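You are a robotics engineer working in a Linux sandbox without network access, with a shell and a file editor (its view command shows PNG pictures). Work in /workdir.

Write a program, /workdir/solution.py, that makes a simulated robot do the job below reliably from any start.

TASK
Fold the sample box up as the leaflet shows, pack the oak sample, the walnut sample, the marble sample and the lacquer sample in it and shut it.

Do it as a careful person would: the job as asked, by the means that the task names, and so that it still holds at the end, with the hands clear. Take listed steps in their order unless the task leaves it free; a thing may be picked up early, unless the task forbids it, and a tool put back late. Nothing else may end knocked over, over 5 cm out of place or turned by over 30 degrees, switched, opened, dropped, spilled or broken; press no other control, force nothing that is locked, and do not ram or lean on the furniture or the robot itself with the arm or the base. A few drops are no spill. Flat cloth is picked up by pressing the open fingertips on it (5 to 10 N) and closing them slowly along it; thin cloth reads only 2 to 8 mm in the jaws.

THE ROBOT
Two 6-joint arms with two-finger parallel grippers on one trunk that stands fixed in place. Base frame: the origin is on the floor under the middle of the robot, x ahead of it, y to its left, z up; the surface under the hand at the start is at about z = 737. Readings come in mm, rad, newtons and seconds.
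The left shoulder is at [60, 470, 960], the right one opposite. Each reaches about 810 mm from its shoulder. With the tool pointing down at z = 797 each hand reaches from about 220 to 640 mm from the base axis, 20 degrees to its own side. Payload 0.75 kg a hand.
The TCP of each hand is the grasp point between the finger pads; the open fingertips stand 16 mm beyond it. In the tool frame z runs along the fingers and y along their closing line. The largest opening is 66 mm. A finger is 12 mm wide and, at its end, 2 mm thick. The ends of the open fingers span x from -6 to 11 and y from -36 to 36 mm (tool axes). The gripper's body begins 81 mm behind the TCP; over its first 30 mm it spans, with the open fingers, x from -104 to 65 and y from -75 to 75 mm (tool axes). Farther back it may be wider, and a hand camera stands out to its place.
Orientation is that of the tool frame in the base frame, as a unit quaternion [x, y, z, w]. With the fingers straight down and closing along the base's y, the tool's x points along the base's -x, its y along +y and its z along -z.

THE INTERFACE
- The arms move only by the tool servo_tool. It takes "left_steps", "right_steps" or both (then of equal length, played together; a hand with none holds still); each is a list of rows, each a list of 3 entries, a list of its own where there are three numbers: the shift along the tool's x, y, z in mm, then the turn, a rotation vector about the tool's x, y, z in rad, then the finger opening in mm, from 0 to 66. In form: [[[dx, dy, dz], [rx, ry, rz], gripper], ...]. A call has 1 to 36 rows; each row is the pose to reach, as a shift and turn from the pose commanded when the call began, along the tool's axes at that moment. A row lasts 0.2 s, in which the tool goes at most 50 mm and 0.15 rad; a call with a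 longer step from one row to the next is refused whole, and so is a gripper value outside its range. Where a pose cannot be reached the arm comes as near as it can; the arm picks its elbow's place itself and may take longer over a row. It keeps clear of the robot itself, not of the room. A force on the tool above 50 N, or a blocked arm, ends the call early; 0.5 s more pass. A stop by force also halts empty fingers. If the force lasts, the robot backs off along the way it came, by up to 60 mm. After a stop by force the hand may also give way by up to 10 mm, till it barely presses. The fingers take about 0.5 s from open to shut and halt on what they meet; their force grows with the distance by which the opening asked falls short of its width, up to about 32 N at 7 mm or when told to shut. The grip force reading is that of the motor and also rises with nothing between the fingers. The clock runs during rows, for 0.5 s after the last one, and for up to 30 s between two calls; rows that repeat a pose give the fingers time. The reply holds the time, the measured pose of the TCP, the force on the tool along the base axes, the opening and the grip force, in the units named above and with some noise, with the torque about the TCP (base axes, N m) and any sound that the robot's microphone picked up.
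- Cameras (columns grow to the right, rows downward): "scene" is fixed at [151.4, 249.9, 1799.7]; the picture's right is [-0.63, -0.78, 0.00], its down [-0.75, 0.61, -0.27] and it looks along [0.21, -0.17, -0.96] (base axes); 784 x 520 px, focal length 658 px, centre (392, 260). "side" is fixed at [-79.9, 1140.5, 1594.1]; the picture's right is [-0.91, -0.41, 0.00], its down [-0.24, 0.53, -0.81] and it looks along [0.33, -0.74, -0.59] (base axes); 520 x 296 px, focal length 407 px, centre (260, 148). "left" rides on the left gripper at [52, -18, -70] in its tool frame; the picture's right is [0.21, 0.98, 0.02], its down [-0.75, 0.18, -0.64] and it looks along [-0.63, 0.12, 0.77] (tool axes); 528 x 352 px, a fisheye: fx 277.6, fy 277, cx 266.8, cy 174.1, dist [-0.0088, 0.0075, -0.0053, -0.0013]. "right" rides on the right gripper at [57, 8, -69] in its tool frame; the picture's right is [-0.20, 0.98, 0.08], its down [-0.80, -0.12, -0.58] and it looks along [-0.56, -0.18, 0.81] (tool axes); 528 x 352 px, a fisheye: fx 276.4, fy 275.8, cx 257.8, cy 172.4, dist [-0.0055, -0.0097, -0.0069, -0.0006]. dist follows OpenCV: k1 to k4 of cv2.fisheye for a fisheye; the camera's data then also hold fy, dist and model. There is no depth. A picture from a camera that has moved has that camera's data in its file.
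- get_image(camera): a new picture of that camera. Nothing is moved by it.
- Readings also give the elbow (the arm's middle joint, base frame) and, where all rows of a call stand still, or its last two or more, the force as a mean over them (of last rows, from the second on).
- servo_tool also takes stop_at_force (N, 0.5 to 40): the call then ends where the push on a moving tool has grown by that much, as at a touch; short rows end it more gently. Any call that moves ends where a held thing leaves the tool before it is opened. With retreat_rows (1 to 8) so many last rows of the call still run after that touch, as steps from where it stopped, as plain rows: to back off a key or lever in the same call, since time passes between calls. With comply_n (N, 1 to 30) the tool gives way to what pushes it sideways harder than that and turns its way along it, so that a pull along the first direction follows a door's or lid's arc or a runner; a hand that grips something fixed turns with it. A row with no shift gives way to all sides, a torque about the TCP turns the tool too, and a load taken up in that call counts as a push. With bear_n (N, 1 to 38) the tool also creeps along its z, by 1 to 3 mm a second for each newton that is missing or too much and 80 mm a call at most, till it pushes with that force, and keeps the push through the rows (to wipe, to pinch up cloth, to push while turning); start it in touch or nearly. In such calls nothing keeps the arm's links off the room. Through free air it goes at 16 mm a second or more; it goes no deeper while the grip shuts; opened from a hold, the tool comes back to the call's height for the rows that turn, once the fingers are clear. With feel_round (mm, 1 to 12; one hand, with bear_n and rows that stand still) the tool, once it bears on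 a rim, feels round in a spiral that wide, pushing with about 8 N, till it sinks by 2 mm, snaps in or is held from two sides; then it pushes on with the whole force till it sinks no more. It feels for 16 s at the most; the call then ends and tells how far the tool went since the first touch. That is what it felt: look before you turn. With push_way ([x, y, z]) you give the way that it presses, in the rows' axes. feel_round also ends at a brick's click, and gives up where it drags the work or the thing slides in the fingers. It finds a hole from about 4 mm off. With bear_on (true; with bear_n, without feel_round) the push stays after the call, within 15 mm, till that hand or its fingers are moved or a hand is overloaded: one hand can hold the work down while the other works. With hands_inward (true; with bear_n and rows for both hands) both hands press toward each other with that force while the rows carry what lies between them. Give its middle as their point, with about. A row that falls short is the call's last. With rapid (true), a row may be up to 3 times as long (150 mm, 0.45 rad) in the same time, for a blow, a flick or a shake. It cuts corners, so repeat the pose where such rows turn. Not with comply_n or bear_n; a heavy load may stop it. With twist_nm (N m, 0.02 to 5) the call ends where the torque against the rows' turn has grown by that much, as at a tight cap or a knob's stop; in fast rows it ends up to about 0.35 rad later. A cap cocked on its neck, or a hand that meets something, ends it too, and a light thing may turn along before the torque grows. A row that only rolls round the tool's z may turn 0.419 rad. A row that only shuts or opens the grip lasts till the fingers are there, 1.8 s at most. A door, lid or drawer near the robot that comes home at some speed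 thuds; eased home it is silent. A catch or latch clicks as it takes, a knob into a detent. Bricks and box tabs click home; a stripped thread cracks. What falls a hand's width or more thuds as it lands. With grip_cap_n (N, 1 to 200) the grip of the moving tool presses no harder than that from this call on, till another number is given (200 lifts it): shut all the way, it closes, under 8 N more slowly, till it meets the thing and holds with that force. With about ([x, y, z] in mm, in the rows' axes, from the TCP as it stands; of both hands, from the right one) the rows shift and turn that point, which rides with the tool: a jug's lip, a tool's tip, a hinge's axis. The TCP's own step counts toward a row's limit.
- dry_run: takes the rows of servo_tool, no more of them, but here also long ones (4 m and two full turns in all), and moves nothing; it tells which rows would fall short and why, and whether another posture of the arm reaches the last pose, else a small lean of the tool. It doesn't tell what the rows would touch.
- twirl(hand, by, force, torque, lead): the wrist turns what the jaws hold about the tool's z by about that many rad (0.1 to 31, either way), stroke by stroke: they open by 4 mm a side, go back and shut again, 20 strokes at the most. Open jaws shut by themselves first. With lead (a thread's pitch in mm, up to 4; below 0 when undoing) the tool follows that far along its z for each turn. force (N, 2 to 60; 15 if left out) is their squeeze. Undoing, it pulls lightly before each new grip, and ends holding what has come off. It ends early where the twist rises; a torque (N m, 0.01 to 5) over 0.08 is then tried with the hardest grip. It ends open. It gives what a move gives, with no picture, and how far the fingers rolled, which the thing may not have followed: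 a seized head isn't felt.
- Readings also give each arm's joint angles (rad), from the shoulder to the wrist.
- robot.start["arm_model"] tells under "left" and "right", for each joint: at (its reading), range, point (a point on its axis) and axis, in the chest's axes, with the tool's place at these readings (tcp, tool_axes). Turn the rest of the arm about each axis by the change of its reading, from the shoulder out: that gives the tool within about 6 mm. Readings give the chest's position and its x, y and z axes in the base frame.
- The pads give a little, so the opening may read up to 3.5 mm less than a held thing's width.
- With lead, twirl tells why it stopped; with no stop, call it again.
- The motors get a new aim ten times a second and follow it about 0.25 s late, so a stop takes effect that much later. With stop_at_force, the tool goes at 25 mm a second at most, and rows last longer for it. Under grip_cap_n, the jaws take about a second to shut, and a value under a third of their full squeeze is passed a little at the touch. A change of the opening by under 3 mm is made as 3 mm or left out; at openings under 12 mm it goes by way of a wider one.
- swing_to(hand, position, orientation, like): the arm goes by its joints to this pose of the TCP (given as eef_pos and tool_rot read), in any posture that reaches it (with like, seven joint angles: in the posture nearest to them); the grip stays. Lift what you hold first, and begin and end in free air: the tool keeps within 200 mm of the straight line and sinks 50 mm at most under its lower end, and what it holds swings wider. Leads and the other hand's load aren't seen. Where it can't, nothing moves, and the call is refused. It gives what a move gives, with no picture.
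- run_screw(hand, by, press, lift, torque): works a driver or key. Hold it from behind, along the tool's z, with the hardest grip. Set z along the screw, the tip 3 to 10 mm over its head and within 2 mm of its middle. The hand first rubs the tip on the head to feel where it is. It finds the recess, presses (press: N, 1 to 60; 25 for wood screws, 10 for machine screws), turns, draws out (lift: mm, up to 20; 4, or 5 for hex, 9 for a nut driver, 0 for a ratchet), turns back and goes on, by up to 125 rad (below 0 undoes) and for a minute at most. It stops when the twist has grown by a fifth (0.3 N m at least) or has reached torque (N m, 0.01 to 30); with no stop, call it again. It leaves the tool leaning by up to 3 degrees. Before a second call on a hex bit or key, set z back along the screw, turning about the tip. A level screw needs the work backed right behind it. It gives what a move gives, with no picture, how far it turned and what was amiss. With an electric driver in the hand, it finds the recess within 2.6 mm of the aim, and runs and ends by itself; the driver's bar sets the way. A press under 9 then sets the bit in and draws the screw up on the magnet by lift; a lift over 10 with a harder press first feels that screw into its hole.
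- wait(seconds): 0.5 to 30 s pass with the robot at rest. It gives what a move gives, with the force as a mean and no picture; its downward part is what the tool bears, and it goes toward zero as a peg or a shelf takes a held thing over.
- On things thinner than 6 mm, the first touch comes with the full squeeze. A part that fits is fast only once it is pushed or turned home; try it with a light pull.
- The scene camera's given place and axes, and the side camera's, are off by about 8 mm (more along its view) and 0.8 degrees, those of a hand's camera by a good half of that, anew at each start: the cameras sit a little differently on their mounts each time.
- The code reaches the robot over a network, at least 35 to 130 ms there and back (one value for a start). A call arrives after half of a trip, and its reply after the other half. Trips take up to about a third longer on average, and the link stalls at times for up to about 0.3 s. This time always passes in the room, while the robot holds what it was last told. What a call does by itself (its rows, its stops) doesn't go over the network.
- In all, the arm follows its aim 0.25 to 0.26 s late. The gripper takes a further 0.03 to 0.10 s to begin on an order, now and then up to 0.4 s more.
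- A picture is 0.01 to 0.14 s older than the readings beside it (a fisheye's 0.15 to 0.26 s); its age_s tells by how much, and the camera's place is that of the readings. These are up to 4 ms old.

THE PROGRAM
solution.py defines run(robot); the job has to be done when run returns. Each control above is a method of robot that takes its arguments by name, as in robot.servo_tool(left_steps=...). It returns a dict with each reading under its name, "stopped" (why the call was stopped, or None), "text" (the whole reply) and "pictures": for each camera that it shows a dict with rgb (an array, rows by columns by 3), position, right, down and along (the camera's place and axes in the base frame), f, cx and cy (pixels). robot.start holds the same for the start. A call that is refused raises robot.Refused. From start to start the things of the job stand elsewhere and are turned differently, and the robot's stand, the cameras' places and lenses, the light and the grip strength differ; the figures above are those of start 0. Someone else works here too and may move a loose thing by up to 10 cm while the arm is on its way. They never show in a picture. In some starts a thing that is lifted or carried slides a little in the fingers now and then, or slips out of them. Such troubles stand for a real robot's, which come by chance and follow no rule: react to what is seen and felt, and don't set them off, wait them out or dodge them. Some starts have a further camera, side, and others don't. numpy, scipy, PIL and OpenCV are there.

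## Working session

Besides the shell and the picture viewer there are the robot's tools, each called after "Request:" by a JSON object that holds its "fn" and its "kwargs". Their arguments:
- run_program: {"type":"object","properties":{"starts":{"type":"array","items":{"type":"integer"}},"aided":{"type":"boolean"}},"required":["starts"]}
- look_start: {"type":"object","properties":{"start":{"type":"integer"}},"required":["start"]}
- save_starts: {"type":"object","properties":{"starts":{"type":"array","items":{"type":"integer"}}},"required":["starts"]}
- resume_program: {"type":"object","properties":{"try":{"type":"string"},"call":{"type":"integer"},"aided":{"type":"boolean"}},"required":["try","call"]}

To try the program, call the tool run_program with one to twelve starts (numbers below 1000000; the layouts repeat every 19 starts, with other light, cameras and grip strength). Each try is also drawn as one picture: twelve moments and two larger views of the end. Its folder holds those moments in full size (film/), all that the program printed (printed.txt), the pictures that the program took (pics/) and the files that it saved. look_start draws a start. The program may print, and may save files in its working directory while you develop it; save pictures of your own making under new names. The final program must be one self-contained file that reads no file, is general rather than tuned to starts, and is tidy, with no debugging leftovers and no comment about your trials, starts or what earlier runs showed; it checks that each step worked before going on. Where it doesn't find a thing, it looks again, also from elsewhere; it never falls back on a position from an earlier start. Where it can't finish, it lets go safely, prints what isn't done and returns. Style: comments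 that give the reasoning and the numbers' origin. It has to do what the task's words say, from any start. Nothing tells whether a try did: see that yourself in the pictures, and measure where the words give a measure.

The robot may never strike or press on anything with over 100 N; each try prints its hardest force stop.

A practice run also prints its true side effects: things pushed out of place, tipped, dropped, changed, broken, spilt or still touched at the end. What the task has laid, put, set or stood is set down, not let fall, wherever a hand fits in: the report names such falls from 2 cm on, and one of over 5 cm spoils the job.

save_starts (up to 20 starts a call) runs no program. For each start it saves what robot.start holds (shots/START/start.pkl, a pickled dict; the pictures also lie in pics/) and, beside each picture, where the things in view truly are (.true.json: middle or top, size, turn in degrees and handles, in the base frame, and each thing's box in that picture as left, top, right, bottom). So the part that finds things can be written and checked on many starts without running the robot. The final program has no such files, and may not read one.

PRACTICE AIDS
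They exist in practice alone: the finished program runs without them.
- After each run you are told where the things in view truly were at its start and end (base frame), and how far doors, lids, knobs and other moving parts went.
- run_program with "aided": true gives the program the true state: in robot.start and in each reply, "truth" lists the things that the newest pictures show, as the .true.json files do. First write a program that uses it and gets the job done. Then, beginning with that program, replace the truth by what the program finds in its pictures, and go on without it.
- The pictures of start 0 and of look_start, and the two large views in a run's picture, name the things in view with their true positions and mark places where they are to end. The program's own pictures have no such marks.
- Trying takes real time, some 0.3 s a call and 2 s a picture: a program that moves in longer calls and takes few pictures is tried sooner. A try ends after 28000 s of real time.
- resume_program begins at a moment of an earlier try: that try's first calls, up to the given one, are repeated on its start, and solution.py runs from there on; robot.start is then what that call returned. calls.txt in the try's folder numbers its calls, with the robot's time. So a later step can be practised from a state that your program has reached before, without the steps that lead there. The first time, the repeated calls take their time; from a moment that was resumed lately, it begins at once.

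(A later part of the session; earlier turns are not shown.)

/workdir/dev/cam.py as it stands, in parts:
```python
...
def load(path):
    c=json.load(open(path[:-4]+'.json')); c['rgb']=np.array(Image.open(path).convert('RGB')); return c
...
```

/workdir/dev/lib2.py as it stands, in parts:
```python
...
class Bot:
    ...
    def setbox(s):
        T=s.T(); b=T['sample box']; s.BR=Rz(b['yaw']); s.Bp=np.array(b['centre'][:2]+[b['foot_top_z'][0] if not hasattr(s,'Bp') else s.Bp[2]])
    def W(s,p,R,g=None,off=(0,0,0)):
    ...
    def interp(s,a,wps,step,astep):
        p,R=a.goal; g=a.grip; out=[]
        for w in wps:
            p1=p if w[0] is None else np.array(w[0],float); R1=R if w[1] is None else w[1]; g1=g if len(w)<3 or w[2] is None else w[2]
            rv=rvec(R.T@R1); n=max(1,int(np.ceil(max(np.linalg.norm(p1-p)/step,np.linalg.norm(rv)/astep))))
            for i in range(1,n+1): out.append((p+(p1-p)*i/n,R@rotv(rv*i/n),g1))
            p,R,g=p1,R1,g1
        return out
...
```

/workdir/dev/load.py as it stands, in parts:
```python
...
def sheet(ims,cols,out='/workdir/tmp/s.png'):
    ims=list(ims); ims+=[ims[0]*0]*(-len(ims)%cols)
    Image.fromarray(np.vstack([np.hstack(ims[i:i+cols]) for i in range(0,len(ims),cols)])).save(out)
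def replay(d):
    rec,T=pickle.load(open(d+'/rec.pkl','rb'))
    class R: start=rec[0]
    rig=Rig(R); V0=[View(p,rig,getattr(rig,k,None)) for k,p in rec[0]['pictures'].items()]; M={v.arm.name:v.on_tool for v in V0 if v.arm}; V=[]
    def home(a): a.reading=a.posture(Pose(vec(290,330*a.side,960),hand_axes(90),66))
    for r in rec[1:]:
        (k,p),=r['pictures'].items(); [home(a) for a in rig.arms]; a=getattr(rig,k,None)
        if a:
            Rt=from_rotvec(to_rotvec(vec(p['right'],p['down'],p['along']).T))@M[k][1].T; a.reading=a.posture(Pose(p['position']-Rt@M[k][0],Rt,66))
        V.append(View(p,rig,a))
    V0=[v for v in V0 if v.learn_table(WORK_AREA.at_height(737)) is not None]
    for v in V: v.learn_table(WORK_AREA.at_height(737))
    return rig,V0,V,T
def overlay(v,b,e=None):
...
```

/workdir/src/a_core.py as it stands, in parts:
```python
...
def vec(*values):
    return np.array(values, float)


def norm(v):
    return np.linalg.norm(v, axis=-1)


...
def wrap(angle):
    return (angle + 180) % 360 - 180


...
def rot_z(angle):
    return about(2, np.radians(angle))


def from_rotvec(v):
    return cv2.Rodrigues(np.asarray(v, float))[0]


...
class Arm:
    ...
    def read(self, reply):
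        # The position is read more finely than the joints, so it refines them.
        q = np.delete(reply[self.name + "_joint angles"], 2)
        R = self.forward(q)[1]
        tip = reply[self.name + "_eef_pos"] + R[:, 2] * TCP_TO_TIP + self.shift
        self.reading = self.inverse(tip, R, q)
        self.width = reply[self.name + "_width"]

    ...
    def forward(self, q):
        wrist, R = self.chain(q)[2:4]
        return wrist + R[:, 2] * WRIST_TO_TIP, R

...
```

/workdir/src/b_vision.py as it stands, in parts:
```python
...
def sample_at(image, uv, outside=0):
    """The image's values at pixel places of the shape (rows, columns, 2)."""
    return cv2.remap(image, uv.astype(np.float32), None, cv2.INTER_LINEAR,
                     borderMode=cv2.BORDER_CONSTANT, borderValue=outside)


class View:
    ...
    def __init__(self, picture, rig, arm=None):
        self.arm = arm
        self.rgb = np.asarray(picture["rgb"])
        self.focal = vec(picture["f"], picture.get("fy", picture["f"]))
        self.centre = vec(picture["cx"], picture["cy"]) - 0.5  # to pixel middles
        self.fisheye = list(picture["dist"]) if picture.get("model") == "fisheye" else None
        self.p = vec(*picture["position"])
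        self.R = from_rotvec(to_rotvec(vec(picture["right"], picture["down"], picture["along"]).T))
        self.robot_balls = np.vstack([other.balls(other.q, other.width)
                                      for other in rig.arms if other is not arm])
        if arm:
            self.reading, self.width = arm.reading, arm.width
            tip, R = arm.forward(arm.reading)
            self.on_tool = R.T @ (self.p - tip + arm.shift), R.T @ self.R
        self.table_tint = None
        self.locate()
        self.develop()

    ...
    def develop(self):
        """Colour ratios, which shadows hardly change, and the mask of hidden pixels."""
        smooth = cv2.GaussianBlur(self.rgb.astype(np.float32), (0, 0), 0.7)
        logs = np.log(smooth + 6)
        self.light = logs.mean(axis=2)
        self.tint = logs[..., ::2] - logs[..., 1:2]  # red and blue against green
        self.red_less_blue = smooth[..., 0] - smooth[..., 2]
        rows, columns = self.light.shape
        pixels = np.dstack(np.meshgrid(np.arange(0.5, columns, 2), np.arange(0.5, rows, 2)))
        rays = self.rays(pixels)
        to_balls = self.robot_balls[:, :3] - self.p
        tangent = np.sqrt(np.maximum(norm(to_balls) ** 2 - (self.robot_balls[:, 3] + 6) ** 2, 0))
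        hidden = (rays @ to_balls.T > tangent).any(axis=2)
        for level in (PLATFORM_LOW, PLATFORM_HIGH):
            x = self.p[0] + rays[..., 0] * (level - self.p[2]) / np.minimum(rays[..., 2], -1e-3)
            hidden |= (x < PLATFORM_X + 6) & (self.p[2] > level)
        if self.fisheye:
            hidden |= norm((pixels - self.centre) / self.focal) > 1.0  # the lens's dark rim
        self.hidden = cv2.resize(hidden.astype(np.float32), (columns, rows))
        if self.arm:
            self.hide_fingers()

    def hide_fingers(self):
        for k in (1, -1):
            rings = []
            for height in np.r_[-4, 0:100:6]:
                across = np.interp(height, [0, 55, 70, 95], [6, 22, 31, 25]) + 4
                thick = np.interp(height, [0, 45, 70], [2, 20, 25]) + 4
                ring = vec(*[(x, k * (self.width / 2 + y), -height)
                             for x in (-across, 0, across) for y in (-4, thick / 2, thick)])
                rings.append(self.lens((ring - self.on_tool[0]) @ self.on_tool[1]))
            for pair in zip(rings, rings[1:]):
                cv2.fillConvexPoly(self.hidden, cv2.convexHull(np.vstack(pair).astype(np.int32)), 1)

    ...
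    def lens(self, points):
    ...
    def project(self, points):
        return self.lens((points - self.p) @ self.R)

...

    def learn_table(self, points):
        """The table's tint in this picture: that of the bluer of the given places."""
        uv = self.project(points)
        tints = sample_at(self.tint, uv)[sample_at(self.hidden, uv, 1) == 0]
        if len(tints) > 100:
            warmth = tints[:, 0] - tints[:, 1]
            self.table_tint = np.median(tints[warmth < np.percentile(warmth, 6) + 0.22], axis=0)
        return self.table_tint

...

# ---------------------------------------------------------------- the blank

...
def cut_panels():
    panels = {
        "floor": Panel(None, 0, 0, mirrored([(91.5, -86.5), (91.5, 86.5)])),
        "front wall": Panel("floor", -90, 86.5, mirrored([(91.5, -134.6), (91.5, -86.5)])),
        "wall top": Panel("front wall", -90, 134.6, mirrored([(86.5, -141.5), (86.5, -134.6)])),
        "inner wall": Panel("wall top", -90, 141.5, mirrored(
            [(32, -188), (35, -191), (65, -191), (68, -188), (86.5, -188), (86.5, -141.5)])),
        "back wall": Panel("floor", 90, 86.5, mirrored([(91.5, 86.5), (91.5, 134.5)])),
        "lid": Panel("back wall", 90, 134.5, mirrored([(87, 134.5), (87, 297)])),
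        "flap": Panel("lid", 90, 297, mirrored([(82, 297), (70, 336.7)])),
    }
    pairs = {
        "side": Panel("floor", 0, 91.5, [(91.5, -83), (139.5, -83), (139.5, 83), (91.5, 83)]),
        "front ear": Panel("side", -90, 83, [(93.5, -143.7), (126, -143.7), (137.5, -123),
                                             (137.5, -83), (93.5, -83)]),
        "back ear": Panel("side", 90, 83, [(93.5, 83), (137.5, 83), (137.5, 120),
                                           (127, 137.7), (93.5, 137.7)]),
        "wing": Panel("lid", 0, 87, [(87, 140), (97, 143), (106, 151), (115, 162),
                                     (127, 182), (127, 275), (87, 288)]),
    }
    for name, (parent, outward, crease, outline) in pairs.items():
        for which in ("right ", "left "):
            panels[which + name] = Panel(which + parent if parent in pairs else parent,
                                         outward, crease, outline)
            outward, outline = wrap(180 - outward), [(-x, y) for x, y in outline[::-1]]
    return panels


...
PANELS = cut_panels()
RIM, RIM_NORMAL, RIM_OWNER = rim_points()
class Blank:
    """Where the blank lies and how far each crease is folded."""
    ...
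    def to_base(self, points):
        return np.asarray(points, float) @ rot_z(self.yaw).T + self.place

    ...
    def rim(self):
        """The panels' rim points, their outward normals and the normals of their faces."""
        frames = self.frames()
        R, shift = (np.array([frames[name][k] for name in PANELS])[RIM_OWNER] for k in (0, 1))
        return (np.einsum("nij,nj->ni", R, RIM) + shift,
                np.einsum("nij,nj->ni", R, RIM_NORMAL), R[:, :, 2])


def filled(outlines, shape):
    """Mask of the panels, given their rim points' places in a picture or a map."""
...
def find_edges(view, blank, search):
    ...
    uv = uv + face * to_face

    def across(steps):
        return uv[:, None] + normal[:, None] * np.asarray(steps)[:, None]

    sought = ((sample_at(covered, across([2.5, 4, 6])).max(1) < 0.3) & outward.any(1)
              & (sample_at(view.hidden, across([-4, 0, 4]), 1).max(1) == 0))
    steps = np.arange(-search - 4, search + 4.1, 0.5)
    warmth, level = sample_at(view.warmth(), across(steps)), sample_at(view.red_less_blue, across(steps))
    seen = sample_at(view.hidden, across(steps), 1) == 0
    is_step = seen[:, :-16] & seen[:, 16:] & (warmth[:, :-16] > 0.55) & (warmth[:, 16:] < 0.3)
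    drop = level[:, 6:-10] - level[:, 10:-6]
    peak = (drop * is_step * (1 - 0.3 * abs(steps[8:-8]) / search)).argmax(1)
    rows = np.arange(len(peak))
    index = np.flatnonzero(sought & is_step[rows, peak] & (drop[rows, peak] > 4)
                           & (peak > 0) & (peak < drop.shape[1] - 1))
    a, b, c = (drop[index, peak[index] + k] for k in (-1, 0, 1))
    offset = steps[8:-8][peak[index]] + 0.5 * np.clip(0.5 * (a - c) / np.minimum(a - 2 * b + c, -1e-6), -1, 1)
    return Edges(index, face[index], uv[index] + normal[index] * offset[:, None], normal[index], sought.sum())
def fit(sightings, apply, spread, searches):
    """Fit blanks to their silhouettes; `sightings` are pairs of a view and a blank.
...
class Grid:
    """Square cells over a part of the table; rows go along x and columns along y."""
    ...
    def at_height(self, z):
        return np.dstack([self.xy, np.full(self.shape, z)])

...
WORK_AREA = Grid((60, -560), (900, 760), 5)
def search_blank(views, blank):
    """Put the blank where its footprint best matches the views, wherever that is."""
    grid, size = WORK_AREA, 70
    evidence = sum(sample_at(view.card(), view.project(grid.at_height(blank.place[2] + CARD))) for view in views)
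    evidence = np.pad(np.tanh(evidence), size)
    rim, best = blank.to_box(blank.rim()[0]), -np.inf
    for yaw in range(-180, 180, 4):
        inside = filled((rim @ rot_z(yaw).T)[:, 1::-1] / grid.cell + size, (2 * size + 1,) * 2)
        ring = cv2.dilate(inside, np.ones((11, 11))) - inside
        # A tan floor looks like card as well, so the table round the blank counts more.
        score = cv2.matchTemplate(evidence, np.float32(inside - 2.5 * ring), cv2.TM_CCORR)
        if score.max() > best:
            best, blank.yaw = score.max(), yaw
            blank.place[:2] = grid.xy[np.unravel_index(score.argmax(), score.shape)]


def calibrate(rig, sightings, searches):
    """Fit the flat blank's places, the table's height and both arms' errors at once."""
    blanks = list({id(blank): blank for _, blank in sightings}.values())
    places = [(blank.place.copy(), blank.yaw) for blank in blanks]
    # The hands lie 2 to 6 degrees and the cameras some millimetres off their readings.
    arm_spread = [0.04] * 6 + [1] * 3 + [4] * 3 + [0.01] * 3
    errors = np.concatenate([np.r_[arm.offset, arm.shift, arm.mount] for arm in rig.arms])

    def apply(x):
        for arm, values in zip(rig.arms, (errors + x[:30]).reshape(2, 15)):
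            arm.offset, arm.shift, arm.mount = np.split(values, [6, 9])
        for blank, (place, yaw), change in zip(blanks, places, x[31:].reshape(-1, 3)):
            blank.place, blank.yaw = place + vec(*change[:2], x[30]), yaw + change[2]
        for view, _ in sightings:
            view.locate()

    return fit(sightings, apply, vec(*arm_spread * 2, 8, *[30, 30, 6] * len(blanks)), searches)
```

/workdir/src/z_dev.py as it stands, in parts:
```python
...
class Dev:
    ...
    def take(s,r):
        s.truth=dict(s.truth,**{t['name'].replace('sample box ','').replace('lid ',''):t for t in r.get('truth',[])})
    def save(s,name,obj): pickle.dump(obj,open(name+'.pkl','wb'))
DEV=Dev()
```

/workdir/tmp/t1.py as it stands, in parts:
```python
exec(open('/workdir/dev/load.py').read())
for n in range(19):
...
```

View /workdir/tmp/s.png

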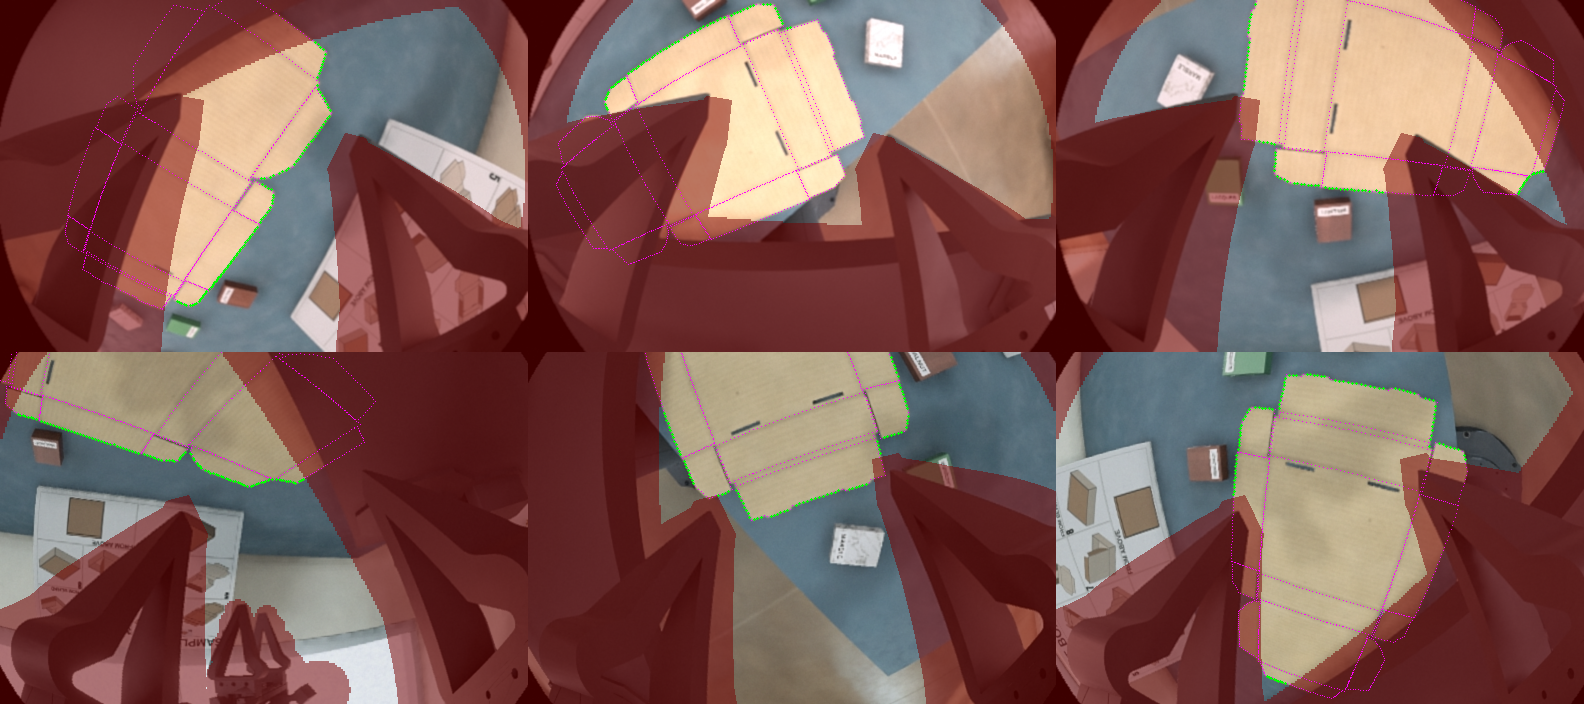

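```bash
cd /workdir && python3 - <<'E'
s=open('src/b_vision.py').read()
a=s.index('    def learn_table'); b=s.index('# ---------------------------------------------------------------- the blank')
s=s[:a]+'''    def tints_at(self, points):
        uv = self.project(points)
        return sample_at(self.tint, uv)[sample_at(self.hidden, uv, 1) == 0]

    def learn_colours(self, on_table, on_card=None):
        """Take the table's tint from the bluest of some places, the card's from others.

        `warmth` is then 0 on the table, 1 on card and about 0.4 on grey things.
        """
        red_less_blue = np.float32([1, -1])
        tints = self.tints_at(on_table)
        if len(tints) < 100:
            self.hidden[:], tints = 1, self.tint[0]
        warmth = tints @ red_less_blue
        self.table_tint = np.median(tints[warmth < np.percentile(warmth, 6) + 0.2], axis=0)
        warmth = (self.tint - self.table_tint) @ red_less_blue
        card = [] if on_card is None else (self.tints_at(on_card) - self.table_tint) @ red_less_blue
        self.warmth = warmth / (max(float(np.percentile(card, 60)), 0.4) if len(card) > 20 else 0.65)
        self.card = np.float32(np.interp(self.warmth, [0.15, 0.35, 0.55, 0.8], [-1, 0, 0, 1])
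                               * (self.hidden == 0))


'''+s[b:]
s=s.replace('''        self.table_tint = None
''','')
s=s.replace('view.warmth()','view.warmth').replace('view.card()','view.card').replace('(warmth[:, :-16] > 0.55) & (warmth[:, 16:] < 0.3)','(warmth[:, :-16] > 0.65) & (warmth[:, 16:] < 0.33)')
s=s.replace('/ self.focal) > 1.0  #','/ self.focal) > 1.05  #')
s=s.replace('''    def hide_fingers(self):
''','''    def hide_fingers(self):
        tip, R = self.arm.forward(self.reading + self.arm.offset)
''').replace('self.lens((ring - self.on_tool[0]) @ self.on_tool[1])','self.project(tip + ring @ R.T)').replace('for y in (-4, thick','for y in (-3, thick')
s=s.replace('arm_spread = [0.04] * 6 + [1] * 3 + [4] * 3 + [0.01] * 3','arm_spread = [0.02, 0.008, 0.008, 0.05, 0.02, 0.05] + [1] * 3 + [3.5] * 3 + [0.007] * 3')
open('src/b_vision.py','w').write(s)
s=open('dev/load.py').read()
s=s.replace('''    V0=[v for v in V0 if v.learn_table(WORK_AREA.at_height(737)) is not None]
    for v in V: v.learn_table(WORK_AREA.at_height(737))
    return rig,V0,V,T''','''    for v in V0: v.learn_colours(WORK_AREA.at_height(737))
    b=Blank([0,0,737],0); search_blank(V0,b)
    for v in V0+V: v.learn_colours(WORK_AREA.at_height(737),b.to_base(np.mgrid[-80:80:10,-170:300:10,3:4].T[0]))
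    return rig,V0,V,T,b''')
open('dev/load.py','w').write(s)
E
cat > tmp/t2.py <<'E'
exec(open('/workdir/dev/load.py').read())
res={}
for d in sorted(glob.glob('runs/051*')):
    rig,V0,V,T,b=replay(d); t0=time.time()
    S=[(v,b) for v in V0+V if v.arm]
    m,n,sd=calibrate(rig,S,(40,30,20,10,5,3,3)); t=T['sample box']
    print(d,b.place-[*t['centre'][:2],t['foot_top_z'][0]],round(b.yaw-t['yaw'],1),m,n,round(np.median(abs(DEV.fit['miss'])),2),sd[30:],round(time.time()-t0,1))
    for a in rig.arms: print('  ',a.offset*1000,a.shift,a.mount*[1,1,1,1e3,1e3,1e3])
    k=0; P,N,_=b.rim(); o=[]
    for (v,_),e in zip(S,DEV.fit['found']):
        r=DEV.fit['miss'][k:k+len(e.index)]; k+=len(e.index); sc=((v.project(P+N)-v.project(P))[e.index]*e.normal).sum(1); o.append(np.median(r) if len(r) else 0)
        for i,x,s in zip(e.index,r,sc):
            if abs(x)<2 and s>.5: res.setdefault((list(PANELS)[RIM_OWNER[i]].replace('left ','').replace('right ',''),tuple(np.round([abs(RIM_NORMAL[i,0]),RIM_NORMAL[i,1]],2).tolist())),[]).append((abs(RIM[i,0]),RIM[i,1],-x/s))
    print(np.array(o))
for k,v in sorted(res.items()):
    v=np.array(v); t=v[:,:2]@[-k[1][1],k[1][0]]; c=np.polyfit(t,v[:,2],1) if np.ptp(t)>3 else [0,v[:,2].mean()]
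    print(k,len(v),v[t.argmin(),:2],v[t.argmax(),:2],np.polyval(c,[t.min(),t.max()]))
E
python3 tmp/t2.py
```

```text
runs/051_start1 [-1.66  4.39  0.72] 0.8 1619 1654 0.23 [1.37 1.07 1.14 0.15] 0.9
   [ 13.65   4.12  -5.45 -62.46  18.28  24.28] [ 0.01 -0.68  0.24] [-0.62  0.48  0.77 -2.05  4.82 -0.54]
   [ 15.69  11.34  -9.49 -26.64 -10.68  11.85] [-0.01  0.68 -0.25] [-2.57 -0.64 -4.94  9.57  1.95  0.18]
[ 0.    0.06 -0.1  -0.03 -0.09  0.51 -0.07 -0.   -0.11 -0.06  0.03 -0.11  0.32]
runs/051_start10 [-1.97 -1.07  1.21] 0.3 1325 1414 0.14 [1.65 1.14 1.08 0.14] 0.9
   [ 19.7    0.6   -0.6  -51.12   3.95 -92.8 ] [-0.   -1.1  -0.26] [-5.51  2.55  4.28 -1.26 -6.31  1.69]
   [ 14.13   3.52  -1.46 -44.16   0.01   6.99] [0.02 1.1  0.24] [ 2.55 -1.59  0.15 -2.62 -5.73  0.6 ]
[-0.02  0.01 -0.03 -0.02  0.06  0.02  0.01 -0.07  0.05  0.06 -0.07 -0.04  0.08 -0.09]
runs/051_start12 [ 1.99 -3.94  2.54] -0.6 1096 1183 0.22 [1.93 1.2  1.02 0.15] 0.8
   [ 33.11   1.59  -6.4  -48.08 -18.16  -5.93] [-0.06 -0.66 -0.11] [ 4.15  0.07 -2.66  6.8   0.4  -0.15]
   [  3.91   5.25   2.62 -48.34  26.25 -64.12] [0.08 0.65 0.07] [ 3.17  4.51 -2.92  5.91  3.17 -1.95]
[-0.09 -0.26  0.15 -0.15  0.07  0.1   0.11  0.11  0.03  0.03 -0.23  0.03 -0.02]
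runs/051_start16 [-2.16 -2.75  2.91] 0.3 1631 1915 0.29 [1.46 0.97 1.3  0.14] 0.9
   [-19.62  -2.06  -4.08  67.47  11.87  26.21] [ 0.13 -1.68 -0.45] [ 1.06 -3.19  1.62  2.4   4.89  0.03]
   [ 28.61  13.22  -3.66 -97.    -3.75  66.76] [-0.13  1.68  0.5 ] [-2.06  2.83 -1.16  6.52 -1.    0.67]
[ 0.    0.01 -0.22 -0.    0.01 -0.12  0.06  0.2  -0.03  0.19 -0.06  0.08 -0.15]
runs/051_start33 [ 2.   -0.92  0.91] 0.1 1826 1861 0.26 [1.37 0.99 1.08 0.14] 0.9
   [  5.84  -5.     5.71 -12.8  -22.72  49.83] [ 0.01 -0.91  0.24] [ 2.71 -1.21  0.47  2.2   6.24 -0.86]
   [ 12.32   2.73  -3.2  -51.04   1.21  -1.54] [-0.01  0.92 -0.25] [ 0.66  1.46 -0.18  7.4   0.18 -0.26]
[ 0.18 -0.04 -0.07 -0.2   0.09  0.45 -0.02  0.02  0.11  0.05 -0.09 -0.19  0.08]
runs/051_start5 [-2.84  1.52  0.29] 0.3 1335 1359 0.16 [1.66 1.13 1.04 0.13] 0.9
   [ 17.78   4.72  -2.71 -48.4    8.88 -60.81] [-0.09 -0.08 -0.19] [ 2.48 -6.23 -4.51 -0.74 -2.12  2.21]
   [-14.69  -6.63   3.21  38.66  15.51  71.46] [0.08 0.07 0.06] [ 1.79  3.11 -2.86  1.68 -2.88  0.79]
[ 0.05 -0.03 -0.02  0.07 -0.1  -0.09 -0.02 -0.03  0.03 -0.01  0.02 -0.08  0.18]
('back ear', (0.0, 1.0)) 185 [122.21 137.7 ] [103.07 137.7 ] [0.12 0.22]
('back ear', (0.86, 0.51)) 141 [135.4  123.54] [129.1  134.16] [-0.62  0.07]
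('back ear', (1.0, 0.0)) 267 [137.5   87.62] [137.5  115.38] [-0.03  0.02]
('flap', (0.0, 1.0)) 139 [ 65.17 336.7 ] [  2.41 336.7 ] [-0.14 -0.32]
('flap', (0.96, 0.29)) 129 [ 80.67 301.41] [ 71.33 332.29] [0.32 0.48]
('front ear', (0.0, -1.0)) 488 [  98.14 -143.7 ] [ 121.36 -143.7 ] [0.04 0.02]
('front ear', (0.87, -0.49)) 223 [ 128.3  -139.56] [ 135.2  -127.14] [0.88 0.32]
('front ear', (1.0, 0.0)) 480 [ 137.5  -118.56] [137.5  -87.44] [-0.14 -0.1 ]
('inner wall', (0.0, -1.0)) 1317 [   2.46 -188.  ] [  81.88 -188.  ] [0.01 0.02]
('inner wall', (1.0, 0.0)) 802 [  86.5  -183.35] [  86.5  -146.15] [-0.5   1.66]
('lid', (0.0, 1.0)) 9 [ 82.03 297.  ] [ 82.03 297.  ] [0.78 0.78]
('lid', (1.0, 0.0)) 32 [ 87.   139.42] [ 87.   292.08] [1.67 1.19]
('side', (1.0, 0.0)) 1713 [139.5  -78.12] [139.5   78.12] [-0.21 -0.13]
('wall top', (1.0, 0.0)) 1 [  86.5  -138.05] [  86.5  -138.05] [1.79 1.79]
('wing', (0.31, 0.95)) 81 [122.56 276.44] [ 91.44 286.56] [-0.02  1.95]
('wing', (0.66, -0.75)) 55 [100.   145.67] [103.   148.33] [0.31 0.48]
('wing', (0.77, -0.63)) 94 [109.   154.67] [112.   158.33] [0.35 0.22]
('wing', (0.86, -0.51)) 172 [117.4 166. ] [124.6 178. ] [ 0.02 -0.59]
('wing', (1.0, 0.0)) 500 [127.   186.89] [127.   270.11] [-0.08 -0.17]
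```

```bash
cd /workdir && python3 - <<'E'
s=open('src/b_vision.py').read()
s=s.replace('[(86.5, -141.5), (86.5, -134.6)]','[(88.5, -141.5), (88.5, -134.6)]').replace('(86.5, -188), (86.5, -141.5)]','(86, -188), (88.5, -141.5)]').replace('[(87, 134.5), (87, 297)]','[(88.5, 134.5), (88.5, 297)]').replace('(127, 275), (87, 288)','(127, 275), (87, 290)').replace('(126, -143.7)','(127, -143.7)').replace('[(82, 297), (70, 336.7)]','[(82.3, 297), (70.5, 336.5)]')
s=s.replace('''        tints = self.tints_at(on_table)
        if len(tints) < 100:
            self.hidden[:], tints = 1, self.tint[0]
        warmth = tints @ red_less_blue
        self.table_tint = np.median(tints[warmth < np.percentile(warmth, 6) + 0.2], axis=0)
        warmth = (self.tint - self.table_tint) @ red_less_blue
        card = [] if on_card is None else (self.tints_at(on_card) - self.table_tint) @ red_less_blue
''','''        tints, lights = (self.seen_at(image, on_table) for image in (self.tint, self.light))
        if len(tints) < 100:
            self.hidden[:], tints, lights = 1, self.tint[0], self.light[0]
        blue = tints @ red_less_blue < np.percentile(tints @ red_less_blue, 6) + 0.15
        tint = np.median(tints[blue], axis=0)
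        # Things differ from the table in tint or, like white marble, are far lighter.
        unlike = np.maximum(norm(self.tint - tint) / max(0.55 * norm(tint), 0.09),
                            (self.light - np.percentile(lights[blue], 85)) / 0.25)
        self.thing = np.float32(np.interp(unlike, [0.75, 1.25], [-1, 1]))
        warmth = (self.tint - tint) @ red_less_blue
        card = [] if on_card is None else self.seen_at(warmth, on_card)
''').replace('''    def tints_at(self, points):
        uv = self.project(points)
        return sample_at(self.tint, uv)[''','''    def seen_at(self, image, points):
        uv = self.project(points)
        return sample_at(image, uv)[''')
open('src/b_vision.py','w').write(s)
E
cat > tmp/t3.py <<'E'
exec(open('/workdir/dev/load.py').read())
out=[]
for d in sorted(glob.glob('runs/051*')):
    rig,V0,V,T,b=replay(d); t0=time.time()
    S=[(v,b) for v in V0+V if v.arm]
    m,n,sd=calibrate(rig,S,(40,30,20,10,5,3,3))
    G=Grid((60, -560), (900, 760), 2.5); num=den=col=0
    for v,_ in S:
        v.develop()
        uv=v.project(G.at_height(b.place[2])); w=(sample_at(v.hidden,uv,1)==0)*(300/norm(G.at_height(b.place[2])-v.p))**4
        num=num+w*sample_at(v.thing,uv); den=den+w; col=col+w[...,None]*sample_at(v.rgb,uv)
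    out+=[np.vstack([np.dstack([127+127*num/(den+1e-3)]*3),col/(den+1e-3)[...,None]]).astype(np.uint8)]
    out[-1]=np.vstack([x[::-1,::-1] for x in np.split(out[-1],2)])
sheet(out,3)
E
python3 tmp/t3.py
```

```text
(no output)
```

View /workdir/tmp/s.png

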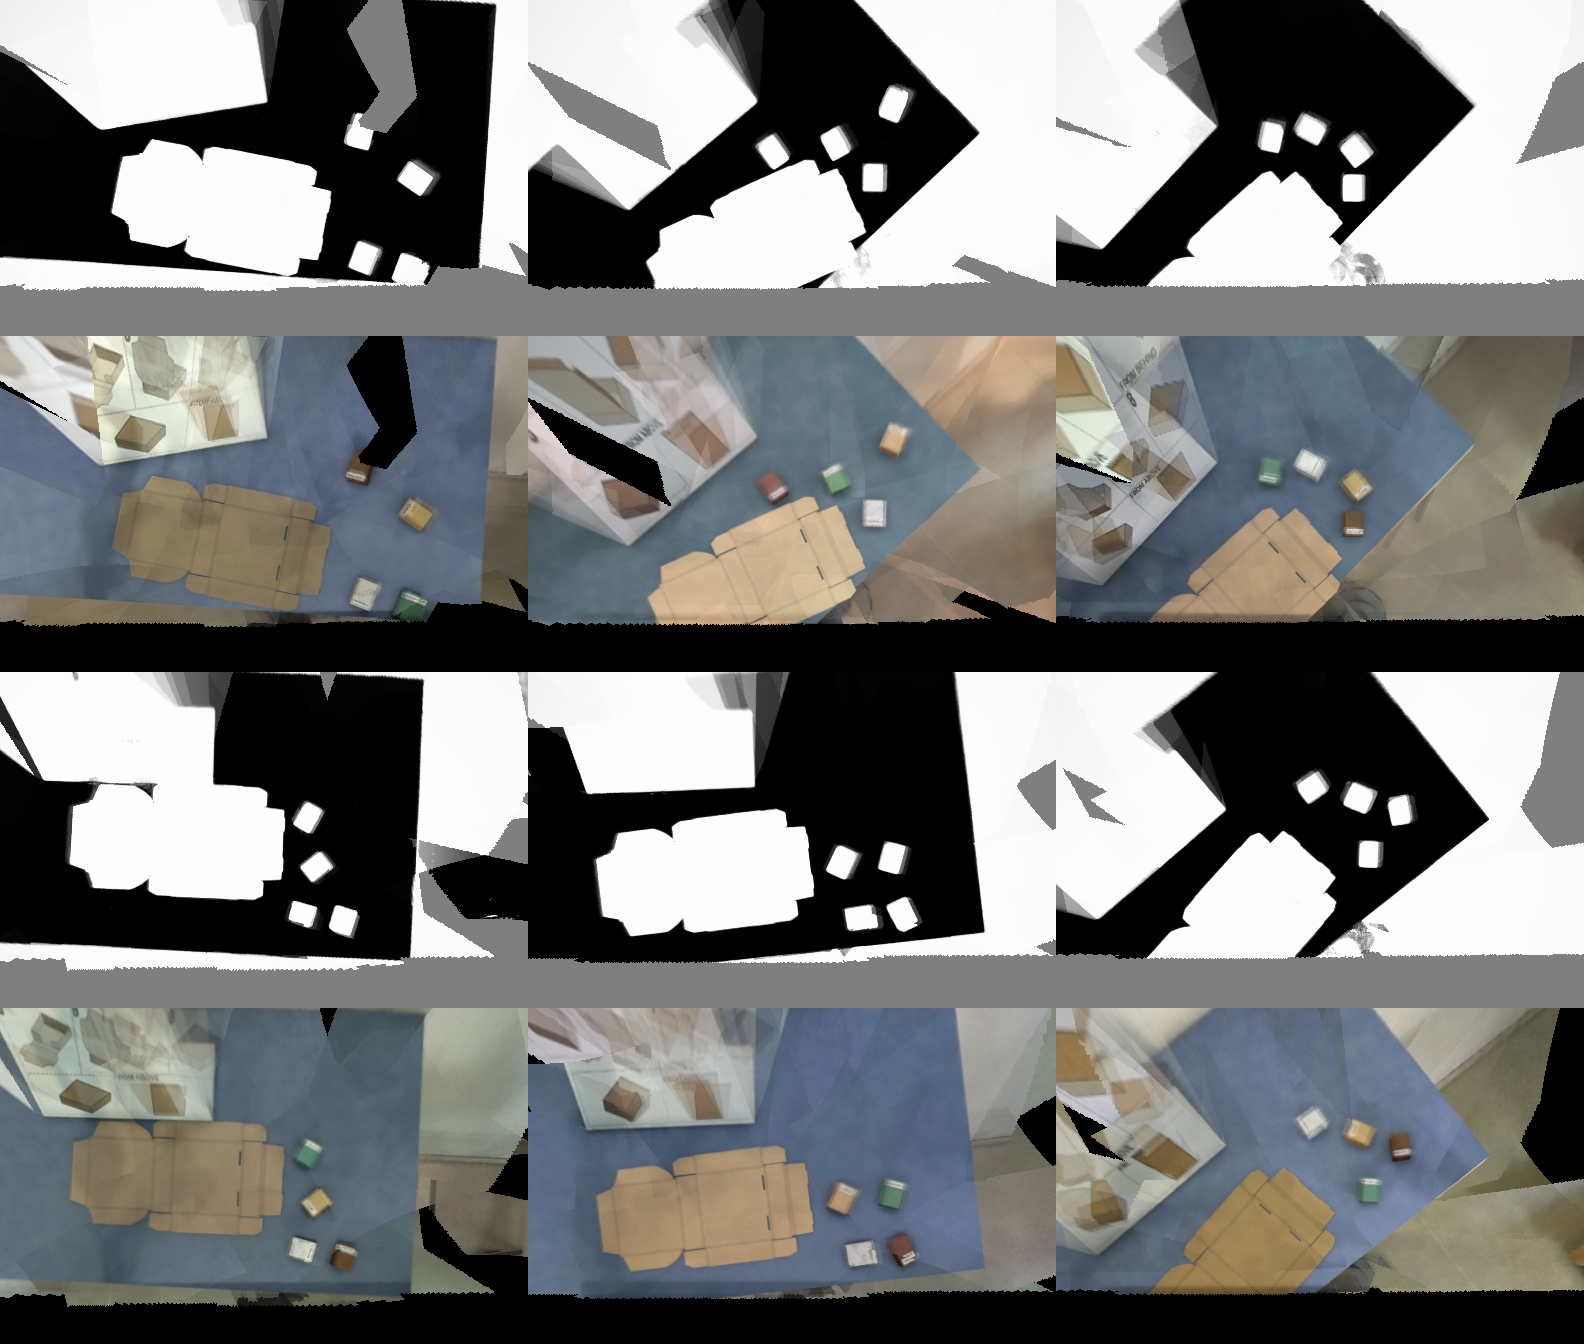

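```bash
cd /workdir && grep -v ^plan runs/049_start4/log.txt | sed -E 's/ F\[[^]]*\]//g; s/ (LFE|RFE|IW|WT|LS|RS)=-?[0-9]+//g' | cut -c1-170; for r in 040 041; do grep -v ^plan runs/${r}_start4/log.txt | sed -E 's/ F\[[^]]*\]//g; s/ (LBE|RBE)=-?[0-9]+//g' | cut -c1-150; done; grep -l 'pinch' runs/03*/log.txt; grep -E '^(hold|to|pinch)' runs/038_start4/log.txt | sed -E 's/ F\[[^]]*\]//g; s/ (LBE|RBE)=-?[0-9]+//g' | cut -c1-150
```

```text
horn #317 l[-0.7,-21.3,140.9] w66 r[-1.1,-74.9,50.2] w0 box 0,0,2 y-1 t0 BW=90 FW=90 L=50 LF=60 LLW=89 RBE=93 RLW=86
159 #318 l[0.5,-44.8,104.2] w66 r[-1.1,-74.8,50.2] w0 box 0,0,2 y-1 t0 BW=90 FW=90 L=67 LF=60 LLW=89 RBE=93 RLW=87
tilt 50 #319 l[2.4,-44.5,105.9] w66 r[1.0,-78.2,49.7] w0 box 2,-3,2 y-1 t0 BW=88 FW=89 L=68 LF=62 LLW=89 RBE=93 RLW=87
tilt 42 #320 l[4.8,-43.3,107.9] w66 r[3.5,-81.7,48.8] w0 box 5,-6,2 y-1 t0 BW=84 FW=89 L=71 LF=65 LLW=89 RLW=87
tilt 34 #321 l[5.0,-44.4,111.4] w66 r[1.7,-81.3,48.1] w0 box 5,-7,2 y-1 t0 BW=86 FW=89 L=68 LF=83 LLW=89 RLW=87
down 164 #322 l[4.7,-49.7,101.6] w66 r[-0.0,-78.7,48.0] w0 box 4,-6,2 y-1 t0 BW=89 FW=89 L=70 LF=96 LLW=89 RLW=87
down 168 #323 l[5.1,-54.3,102.4] w66 r[0.3,-79.2,47.8] w0 box 4,-9,2 y0 t0 BW=90 FW=89 L=68 LF=103 LLW=89 RLW=87
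down 172 #324 l[5.5,-59.8,102.8] w66 r[0.7,-79.9,48.0] w0 box 4,-15,2 y0 t0 BW=90 FW=89 L=68 LF=111 LLW=89 RLW=87
push #325 l[5.5,-61.1,102.6] w66 r[0.7,-79.9,48.0] w0 box 4,-17,2 y0 t0 BW=90 FW=89 L=68 LF=113 LLW=89 RLW=87
out #327 l[1.6,-53.9,73.0] w66 r[0.6,-116.8,82.6] w0 box 1,1,2 y0 t0 BW=90 FW=89 L=81 LF=96 LLW=89 RBE=90 RLW=88
press3 #328 l[-0.1,-53.4,50.7] w66 box -1,1,2 y0 t0 BW=88 FW=89 L=92 LF=87 LLW=89 RBE=90 RLW=88
press8 #329 l[-0.3,-53.2,45.2] w66 box -1,1,2 y0 t0 BW=88 FW=89 L=95 LF=85 LLW=89 RBE=90 RLW=88
free #331 l[-2.8,-55.1,111.9] w66 box -1,2,2 y0 t0 BW=88 FW=89 L=95 LBE=90 LF=85 LLW=89 RLW=88
later #333 l[-2.7,-55.2,112.3] w66 box -1,2,2 y0 t0 BW=88 FW=89 L=95 LBE=90 LF=85 LLW=89 RLW=88
open #195 r[-2.8,-92.3,8.9] w40 box 0,-2,2 y-3 t0 FW=89 IW=106 LFE=90 LS=88 RFE=90 RS=89 WT=60
up #196 r[0.9,-83.5,77.5] w41 box 4,-16,49 y-3 t7 BW=-1 FW=83 IW=94 LFE=89 LS=88 RFE=89 RS=89 WT=36
sync right [ 0.855 -0.482 -2.512] [ 1.149 -0.272 -1.305]
above #199 r[0.6,-80.5,61.2] w66 box 3,-9,2 y-3 t0 FW=49 IW=75 LFE=82 LS=84 RFE=87 RS=89 WT=38
press4 #200 r[0.3,-79.9,54.8] w66 box 3,-9,2 y-3 t0 FW=48 IW=82 LFE=86 LS=88 RFE=87 RS=89 WT=38
press8 #201 r[0.4,-79.1,52.9] w66 box 3,-9,2 y-3 t0 FW=48 IW=84 LFE=87 LS=90 RFE=88 RS=90 WT=38
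press16 #202 r[0.2,-79.4,51.8] w66 box 4,-10,2 y-3 t0 FW=49 IW=85 LFE=88 LS=90 RFE=88 RS=90 WT=39
press24 #203 r[0.0,-79.5,51.7] w66 box 4,-10,2 y-3 t0 FW=49 IW=86 LFE=88 LS=90 RFE=88 RS=90 WT=38
press32 #204 r[0.1,-79.6,51.6] w66 box 4,-10,2 y-3 t0 FW=49 IW=87 LFE=88 LS=91 RFE=89 RS=90 WT=37
free #205 r[1.1,-80.0,111.9] w66 box 3,-13,2 y-3 t0 FW=49 IW=72 LFE=82 LS=84 RFE=87 WT=37
moved #193 r[-8.0,-145.0,15.0] w8 box -7,-60,2 y-3 t0 FW=91 IW=121 LFE=90 LS=88 RFE=90 RS=88 WT=58
rock 6 #194 r[-0.9,-86.3,13.8] w10 box 0,-2,2 y-3 t0 FW=91 IW=113 LFE=90 LS=88 RFE=90 RS=88 WT=67
rock 12 #195 r[-0.4,-87.7,13.4] w14 box 0,-1,2 y-3 t0 FW=91 IW=104 LFE=90 LS=88 RFE=90 RS=88 WT=77
!! 196 heard: click, click
rock 16 #196 r[-0.6,-88.6,14.0] w16 box 0,-1,2 y-3 t0 FW=91 IW=99 LFE=90 LS=89 RFE=90 RS=89 WT=81
rock 20 #197 r[-0.7,-89.2,15.0] w18 box 0,-1,3 y-3 t1 FW=91 IW=97 LFE=90 LS=89 RFE=90 RS=89 WT=83
rock 24 #198 r[-0.8,-90.1,16.9] w20 box 0,-1,4 y-3 t1 FW=91 IW=95 LFE=90 LS=89 RFE=90 RS=89 WT=86
rock 28 #199 r[-0.7,-90.4,19.8] w22 box 0,-1,5 y-3 t3 FW=91 IW=92 LFE=90 LS=89 RFE=90 RS=89 WT=88
open #203 r[-1.4,-85.6,13.5] w30 box -1,-6,2 y-3 t0 FW=89 IW=92 LFE=90 LS=89 RFE=90 RS=89 WT=87
free #204 r[0.3,-85.3,83.1] w30 box -1,-6,2 y-3 t0 FW=89 IW=92 LFE=90 LS=89 RFE=90 RS=89 WT=87
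runs/032_start4/log.txt
runs/033_start4/log.txt
runs/035_start4/log.txt
runs/036_start4/log.txt
runs/037_start4/log.txt
runs/039_start4/log.txt
```

```bash
cd /workdir
cat > src/c_table.py <<'E'


# ---------------------------------------------------------------- table and samples

def merged(views, grid, heights):
    """Map of 1 where things lie at all of the heights, -1 for bare table, 0 for unseen."""
    total = weights = 1e-9
    for view in views:
        places = [view.project(grid.at_height(z)) for z in heights]
        seen = np.all([sample_at(view.hidden, uv, 1) == 0 for uv in places], axis=0)
        # A near camera shows more detail.
        weight = seen * (view.focal[0] / norm(grid.at_height(heights[0]) - view.p)) ** 4
        total = total + weight * np.min([sample_at(view.thing, uv) for uv in places], axis=0)
        weights = weights + weight
    return np.float32(total / weights * (weights > 1e-6))


def largest_part(mask):
    labels, count = ndimage.label(mask)
    return labels == 1 + np.argmax(np.bincount(labels.ravel(), minlength=2)[1:]) if count else mask


class Table:
    """Where the table's top is, and what stands on it besides the blank and the samples."""

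    def __init__(self, views, blank):
        grid = WORK_AREA
        self.z = blank.place[2]
        things = merged(views, grid, [self.z])
        covered = ndimage.binary_dilation(filled(grid.uv(blank.rim()[0]), grid.shape))
        bare = ndimage.binary_opening(things < -0.3, iterations=2)
        bare &= largest_part(bare | ndimage.binary_dilation(covered, iterations=2))
        self.bare = grid.at_height(self.z)[bare][None, ::7]
        top = np.zeros(grid.shape, np.uint8)
        cv2.fillConvexPoly(top, cv2.convexHull(np.argwhere(bare)[:, ::-1].astype(np.int32)), 1)
        # Distance from the table's edge, negative beyond it.
        self.inside = grid.cell * (ndimage.distance_transform_edt(top)
                                   - ndimage.distance_transform_edt(1 - top))
        # Whatever is wider than two samples is the leaflet's stand.
        stand = ndimage.binary_closing(things > 0.3, iterations=1) & (top > 0) & ~covered
        stand &= ndimage.binary_dilation(ndimage.binary_erosion(stand, iterations=10),
                                         np.ones((3, 3)), iterations=14)
        stand[-1, -1] = True  # so that distances exist even without a stand
        self.from_stand = grid.cell * ndimage.distance_transform_edt(~stand)
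        # It rises by 265 mm over 193 mm, away from the blank.
        back = grid.cell * ndimage.distance_transform_edt(~covered)
        heights = np.minimum(1.4 * (back - back[stand].min()), 265)
        self.obstacles = vec(*[(*grid.xy[i, j], self.z + z, 12)
                               for i, j in np.argwhere(stand) if i % 4 == j % 4 == 0 and back[i, j] < 300
                               for z in np.arange(heights[i, j] - 12, -13, -60)]).reshape(-1, 4)

    @staticmethod
    def read(distances, points):
        cells = np.round(WORK_AREA.uv(points)[..., ::-1]).astype(int)
        cells = np.clip(cells, 0, np.subtract(WORK_AREA.shape, 1))
        return distances[cells[..., 0], cells[..., 1]]


# `yaw` is the bearing of a sample's short sides, along which the jaws close on it.
Sample = namedtuple("Sample", "p yaw colour score")
SAMPLE_SIZE = vec(47, 60, 18)


def spot_samples(views, table, blank, grid):
    """Blocks of a sample's size on the bare table, the best matches first."""
    things = merged(views, grid, [table.z + 2, table.z + SAMPLE_SIZE[2] - 2])
    elsewhere = ((table.read(table.inside, grid.xy) < -8) | (table.read(table.from_stand, grid.xy) == 0)
                 | (filled(grid.uv(blank.rim()[0]), grid.shape) > 0))
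    things[elsewhere] = -0.2
    offsets = Grid((-48, -48), (49, 49), grid.cell).xy
    yaws, scores = range(0, 180, 5), []
    for yaw in yaws:
        outside = (abs(offsets @ rot_z(yaw)[:2, :2]) - SAMPLE_SIZE[:2] / 2).max(axis=2)
        # Soft edges, as the samples' sizes vary by some percent.
        block, ring = np.interp(outside, [-4, 0], [1, 0]), np.interp(outside, [0, 4, 7, 9], [0, 1, 1, 0])
        scores.append(cv2.filter2D(things, -1, 0.6 * block / block.sum() - 0.4 * ring / ring.sum()))
    scores, found = np.array(scores), []
    while scores.max() > 0.6:
        turn, i, j = np.unravel_index(scores.argmax(), scores.shape)
        middle = vec(*grid.xy[i, j], table.z)
        top = middle + Grid((-16, -22), (17, 23), 4).at_height(SAMPLE_SIZE[2]) @ rot_z(yaws[turn]).T
        colours = np.vstack([view.seen_at(view.colour, top) for view in views])
        found.append(Sample(middle, yaws[turn], np.median(colours, axis=0), scores.max()))
        scores[:, norm(grid.xy - middle[:2]) < 44] = 0
    return found
E
python3 - <<'E'
s=open('/workdir/src/b_vision.py').read()
s=s.replace('''        # Things differ from the table in tint or, like white marble, are far lighter.
        unlike = np.maximum(norm(self.tint - tint) / max(0.55 * norm(tint), 0.09),
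                            (self.light - np.percentile(lights[blue], 85)) / 0.25)
''','''        self.colour = np.dstack([self.tint, self.light - np.percentile(lights[blue], 85)])
        # Things differ from the table in tint or, like white marble, are far lighter.
        unlike = np.maximum(norm(self.tint - tint) / max(0.55 * norm(tint), 0.09),
                            self.colour[..., 2] / 0.25)
''')
s+='''

def place_fixed_camera(view, blank):
    """Correct a fixed camera's place, which is given 8 mm and 0.8 degrees off."""
    p, R = view.p, view.R

    def apply(x):
        view.p, view.R = p + x[:3], from_rotvec(x[3:]) @ R

    matched, sought, _ = fit([(view, blank)], apply, vec(8, 8, 8, 0.014, 0.014, 0.014), (24, 12, 6, 3))
    return matched > max(40, 0.6 * sought)
'''
open('/workdir/src/b_vision.py','w').write(s)
E
cat > tmp/t3.py <<'E'
exec(open('/workdir/dev/load.py').read())
out=[]; keep={}
for d in sorted(glob.glob('runs/051*')):
    rig,V0,V,T,b=replay(d); t0=time.time()
    S=[(v,b) for v in V0+V if v.arm]
    m,n,sd=calibrate(rig,S,(40,30,20,10,5,3,3))
    print(d,place_fixed_camera(V[-1],b))
    for v in V: v.develop()
    tb=Table(V,b); t1=time.time()
    F=spot_samples(V,tb,b,Grid((150,-540),(780,700),3)); print(len(tb.obstacles),round(t1-t0,1),round(time.time()-t1,1))
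    for f in F:
        k=min([k for k in T if k.endswith(' sample')],key=lambda k:norm(f.p[:2]-T[k]['centre'][:2])); print('  ',k,f.p[:2]-T[k]['centre'][:2],wrap(2*(f.yaw-T[k]['yaw']))/2,f.colour,round(f.score,2),T[k]['size'])
    im=np.dstack([(tb.inside>0)*200,(tb.from_stand==0)*255,filled(WORK_AREA.uv(b.rim()[0]),WORK_AREA.shape)*255]).astype(np.uint8); out.append(im[::-1,::-1]); keep[int(d.split('start')[1])%19]=(tb,b,F)
sheet(out,3); pickle.dump(keep,open('tmp/tables.pkl','wb'))
E
python3 tmp/t3.py
```

```text
runs/051_start1 True
974 1.1 0.2
   oak sample [-5. -8.] -90.0 [ 0.13 -0.45  0.12] 0.78 [52.0, 67.0, 17.0]
   marble sample [10. -2.] -88.0 [ 0.01 -0.06  0.37] 0.78 [52.0, 67.0, 17.0]
   walnut sample [12.  2.] -90.0 [ 0.18 -0.41 -0.47] 0.77 [52.0, 67.0, 17.0]
   lacquer sample [13. -3.] -84.0 [-0.19 -0.16 -0.03] 0.76 [52.0, 67.0, 17.0]
runs/051_start10 True
692 1.1 0.2
   lacquer sample [-2. -1.] 1.0 [-0.25 -0.19  0.13] 0.94 [48.0, 61.0, 17.0]
   marble sample [-3. -1.] 2.0 [0.02 0.01 0.52] 0.92 [48.0, 61.0, 17.0]
   walnut sample [-2.  0.] 0.0 [ 0.26 -0.07 -0.05] 0.88 [48.0, 61.0, 17.0]
   oak sample [-1.  1.] -2.0 [ 0.18 -0.21  0.38] 0.78 [48.0, 61.0, 17.0]
runs/051_start12 True
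302 1.0 0.2
   lacquer sample [ 3. -7.] 1.0 [-0.26 -0.11  0.1 ] 0.93 [46.0, 59.0, 18.0]
   walnut sample [ 0. -5.] 0.0 [ 0.22 -0.27 -0.21] 0.93 [46.0, 59.0, 18.0]
   oak sample [ 2. -6.] 1.0 [ 0.09 -0.3   0.37] 0.82 [46.0, 59.0, 18.0]
   marble sample [ 1. -8.] -3.0 [-0.01 -0.04  0.65] 0.79 [46.0, 59.0, 18.0]
runs/051_start16 True
585 1.0 0.2
   marble sample [-1. -3.] 1.0 [-0.03 -0.07  0.61] 0.97 [45.0, 58.0, 17.0]
   lacquer sample [-4. -4.] -1.0 [-0.33 -0.13  0.12] 0.96 [45.0, 58.0, 17.0]
   walnut sample [-3. -1.] -2.0 [ 0.21 -0.39 -0.29] 0.94 [45.0, 58.0, 17.0]
   oak sample [ 0. -3.] 2.0 [ 0.09 -0.38  0.34] 0.93 [45.0, 58.0, 17.0]
runs/051_start33 True
853 1.1 0.2
   lacquer sample [ 3. -3.] 0.0 [-0.28 -0.21 -0.03] 0.81 [50.0, 65.0, 19.0]
   oak sample [13. -8.] -90.0 [ 0.13 -0.17  0.32] 0.78 [50.0, 65.0, 19.0]
   walnut sample [9. 2.] 89.0 [ 0.35 -0.17 -0.34] 0.78 [50.0, 65.0, 19.0]
   marble sample [  1. -13.] -89.0 [ 0.03 -0.04  0.51] 0.75 [50.0, 65.0, 19.0]
runs/051_start5 True
615 1.1 0.2
   walnut sample [-1.  1.] 1.0 [ 0.26 -0.24 -0.49] 0.97 [45.0, 58.0, 17.0]
   lacquer sample [-4.  2.] 2.0 [-0.31 -0.16 -0.1 ] 0.97 [45.0, 58.0, 17.0]
   marble sample [-1.  0.] 0.0 [ 0.01 -0.    0.47] 0.96 [45.0, 58.0, 17.0]
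   oak sample [-3.  0.] -1.0 [ 0.16 -0.35  0.22] 0.89 [45.0, 58.0, 17.0]
```

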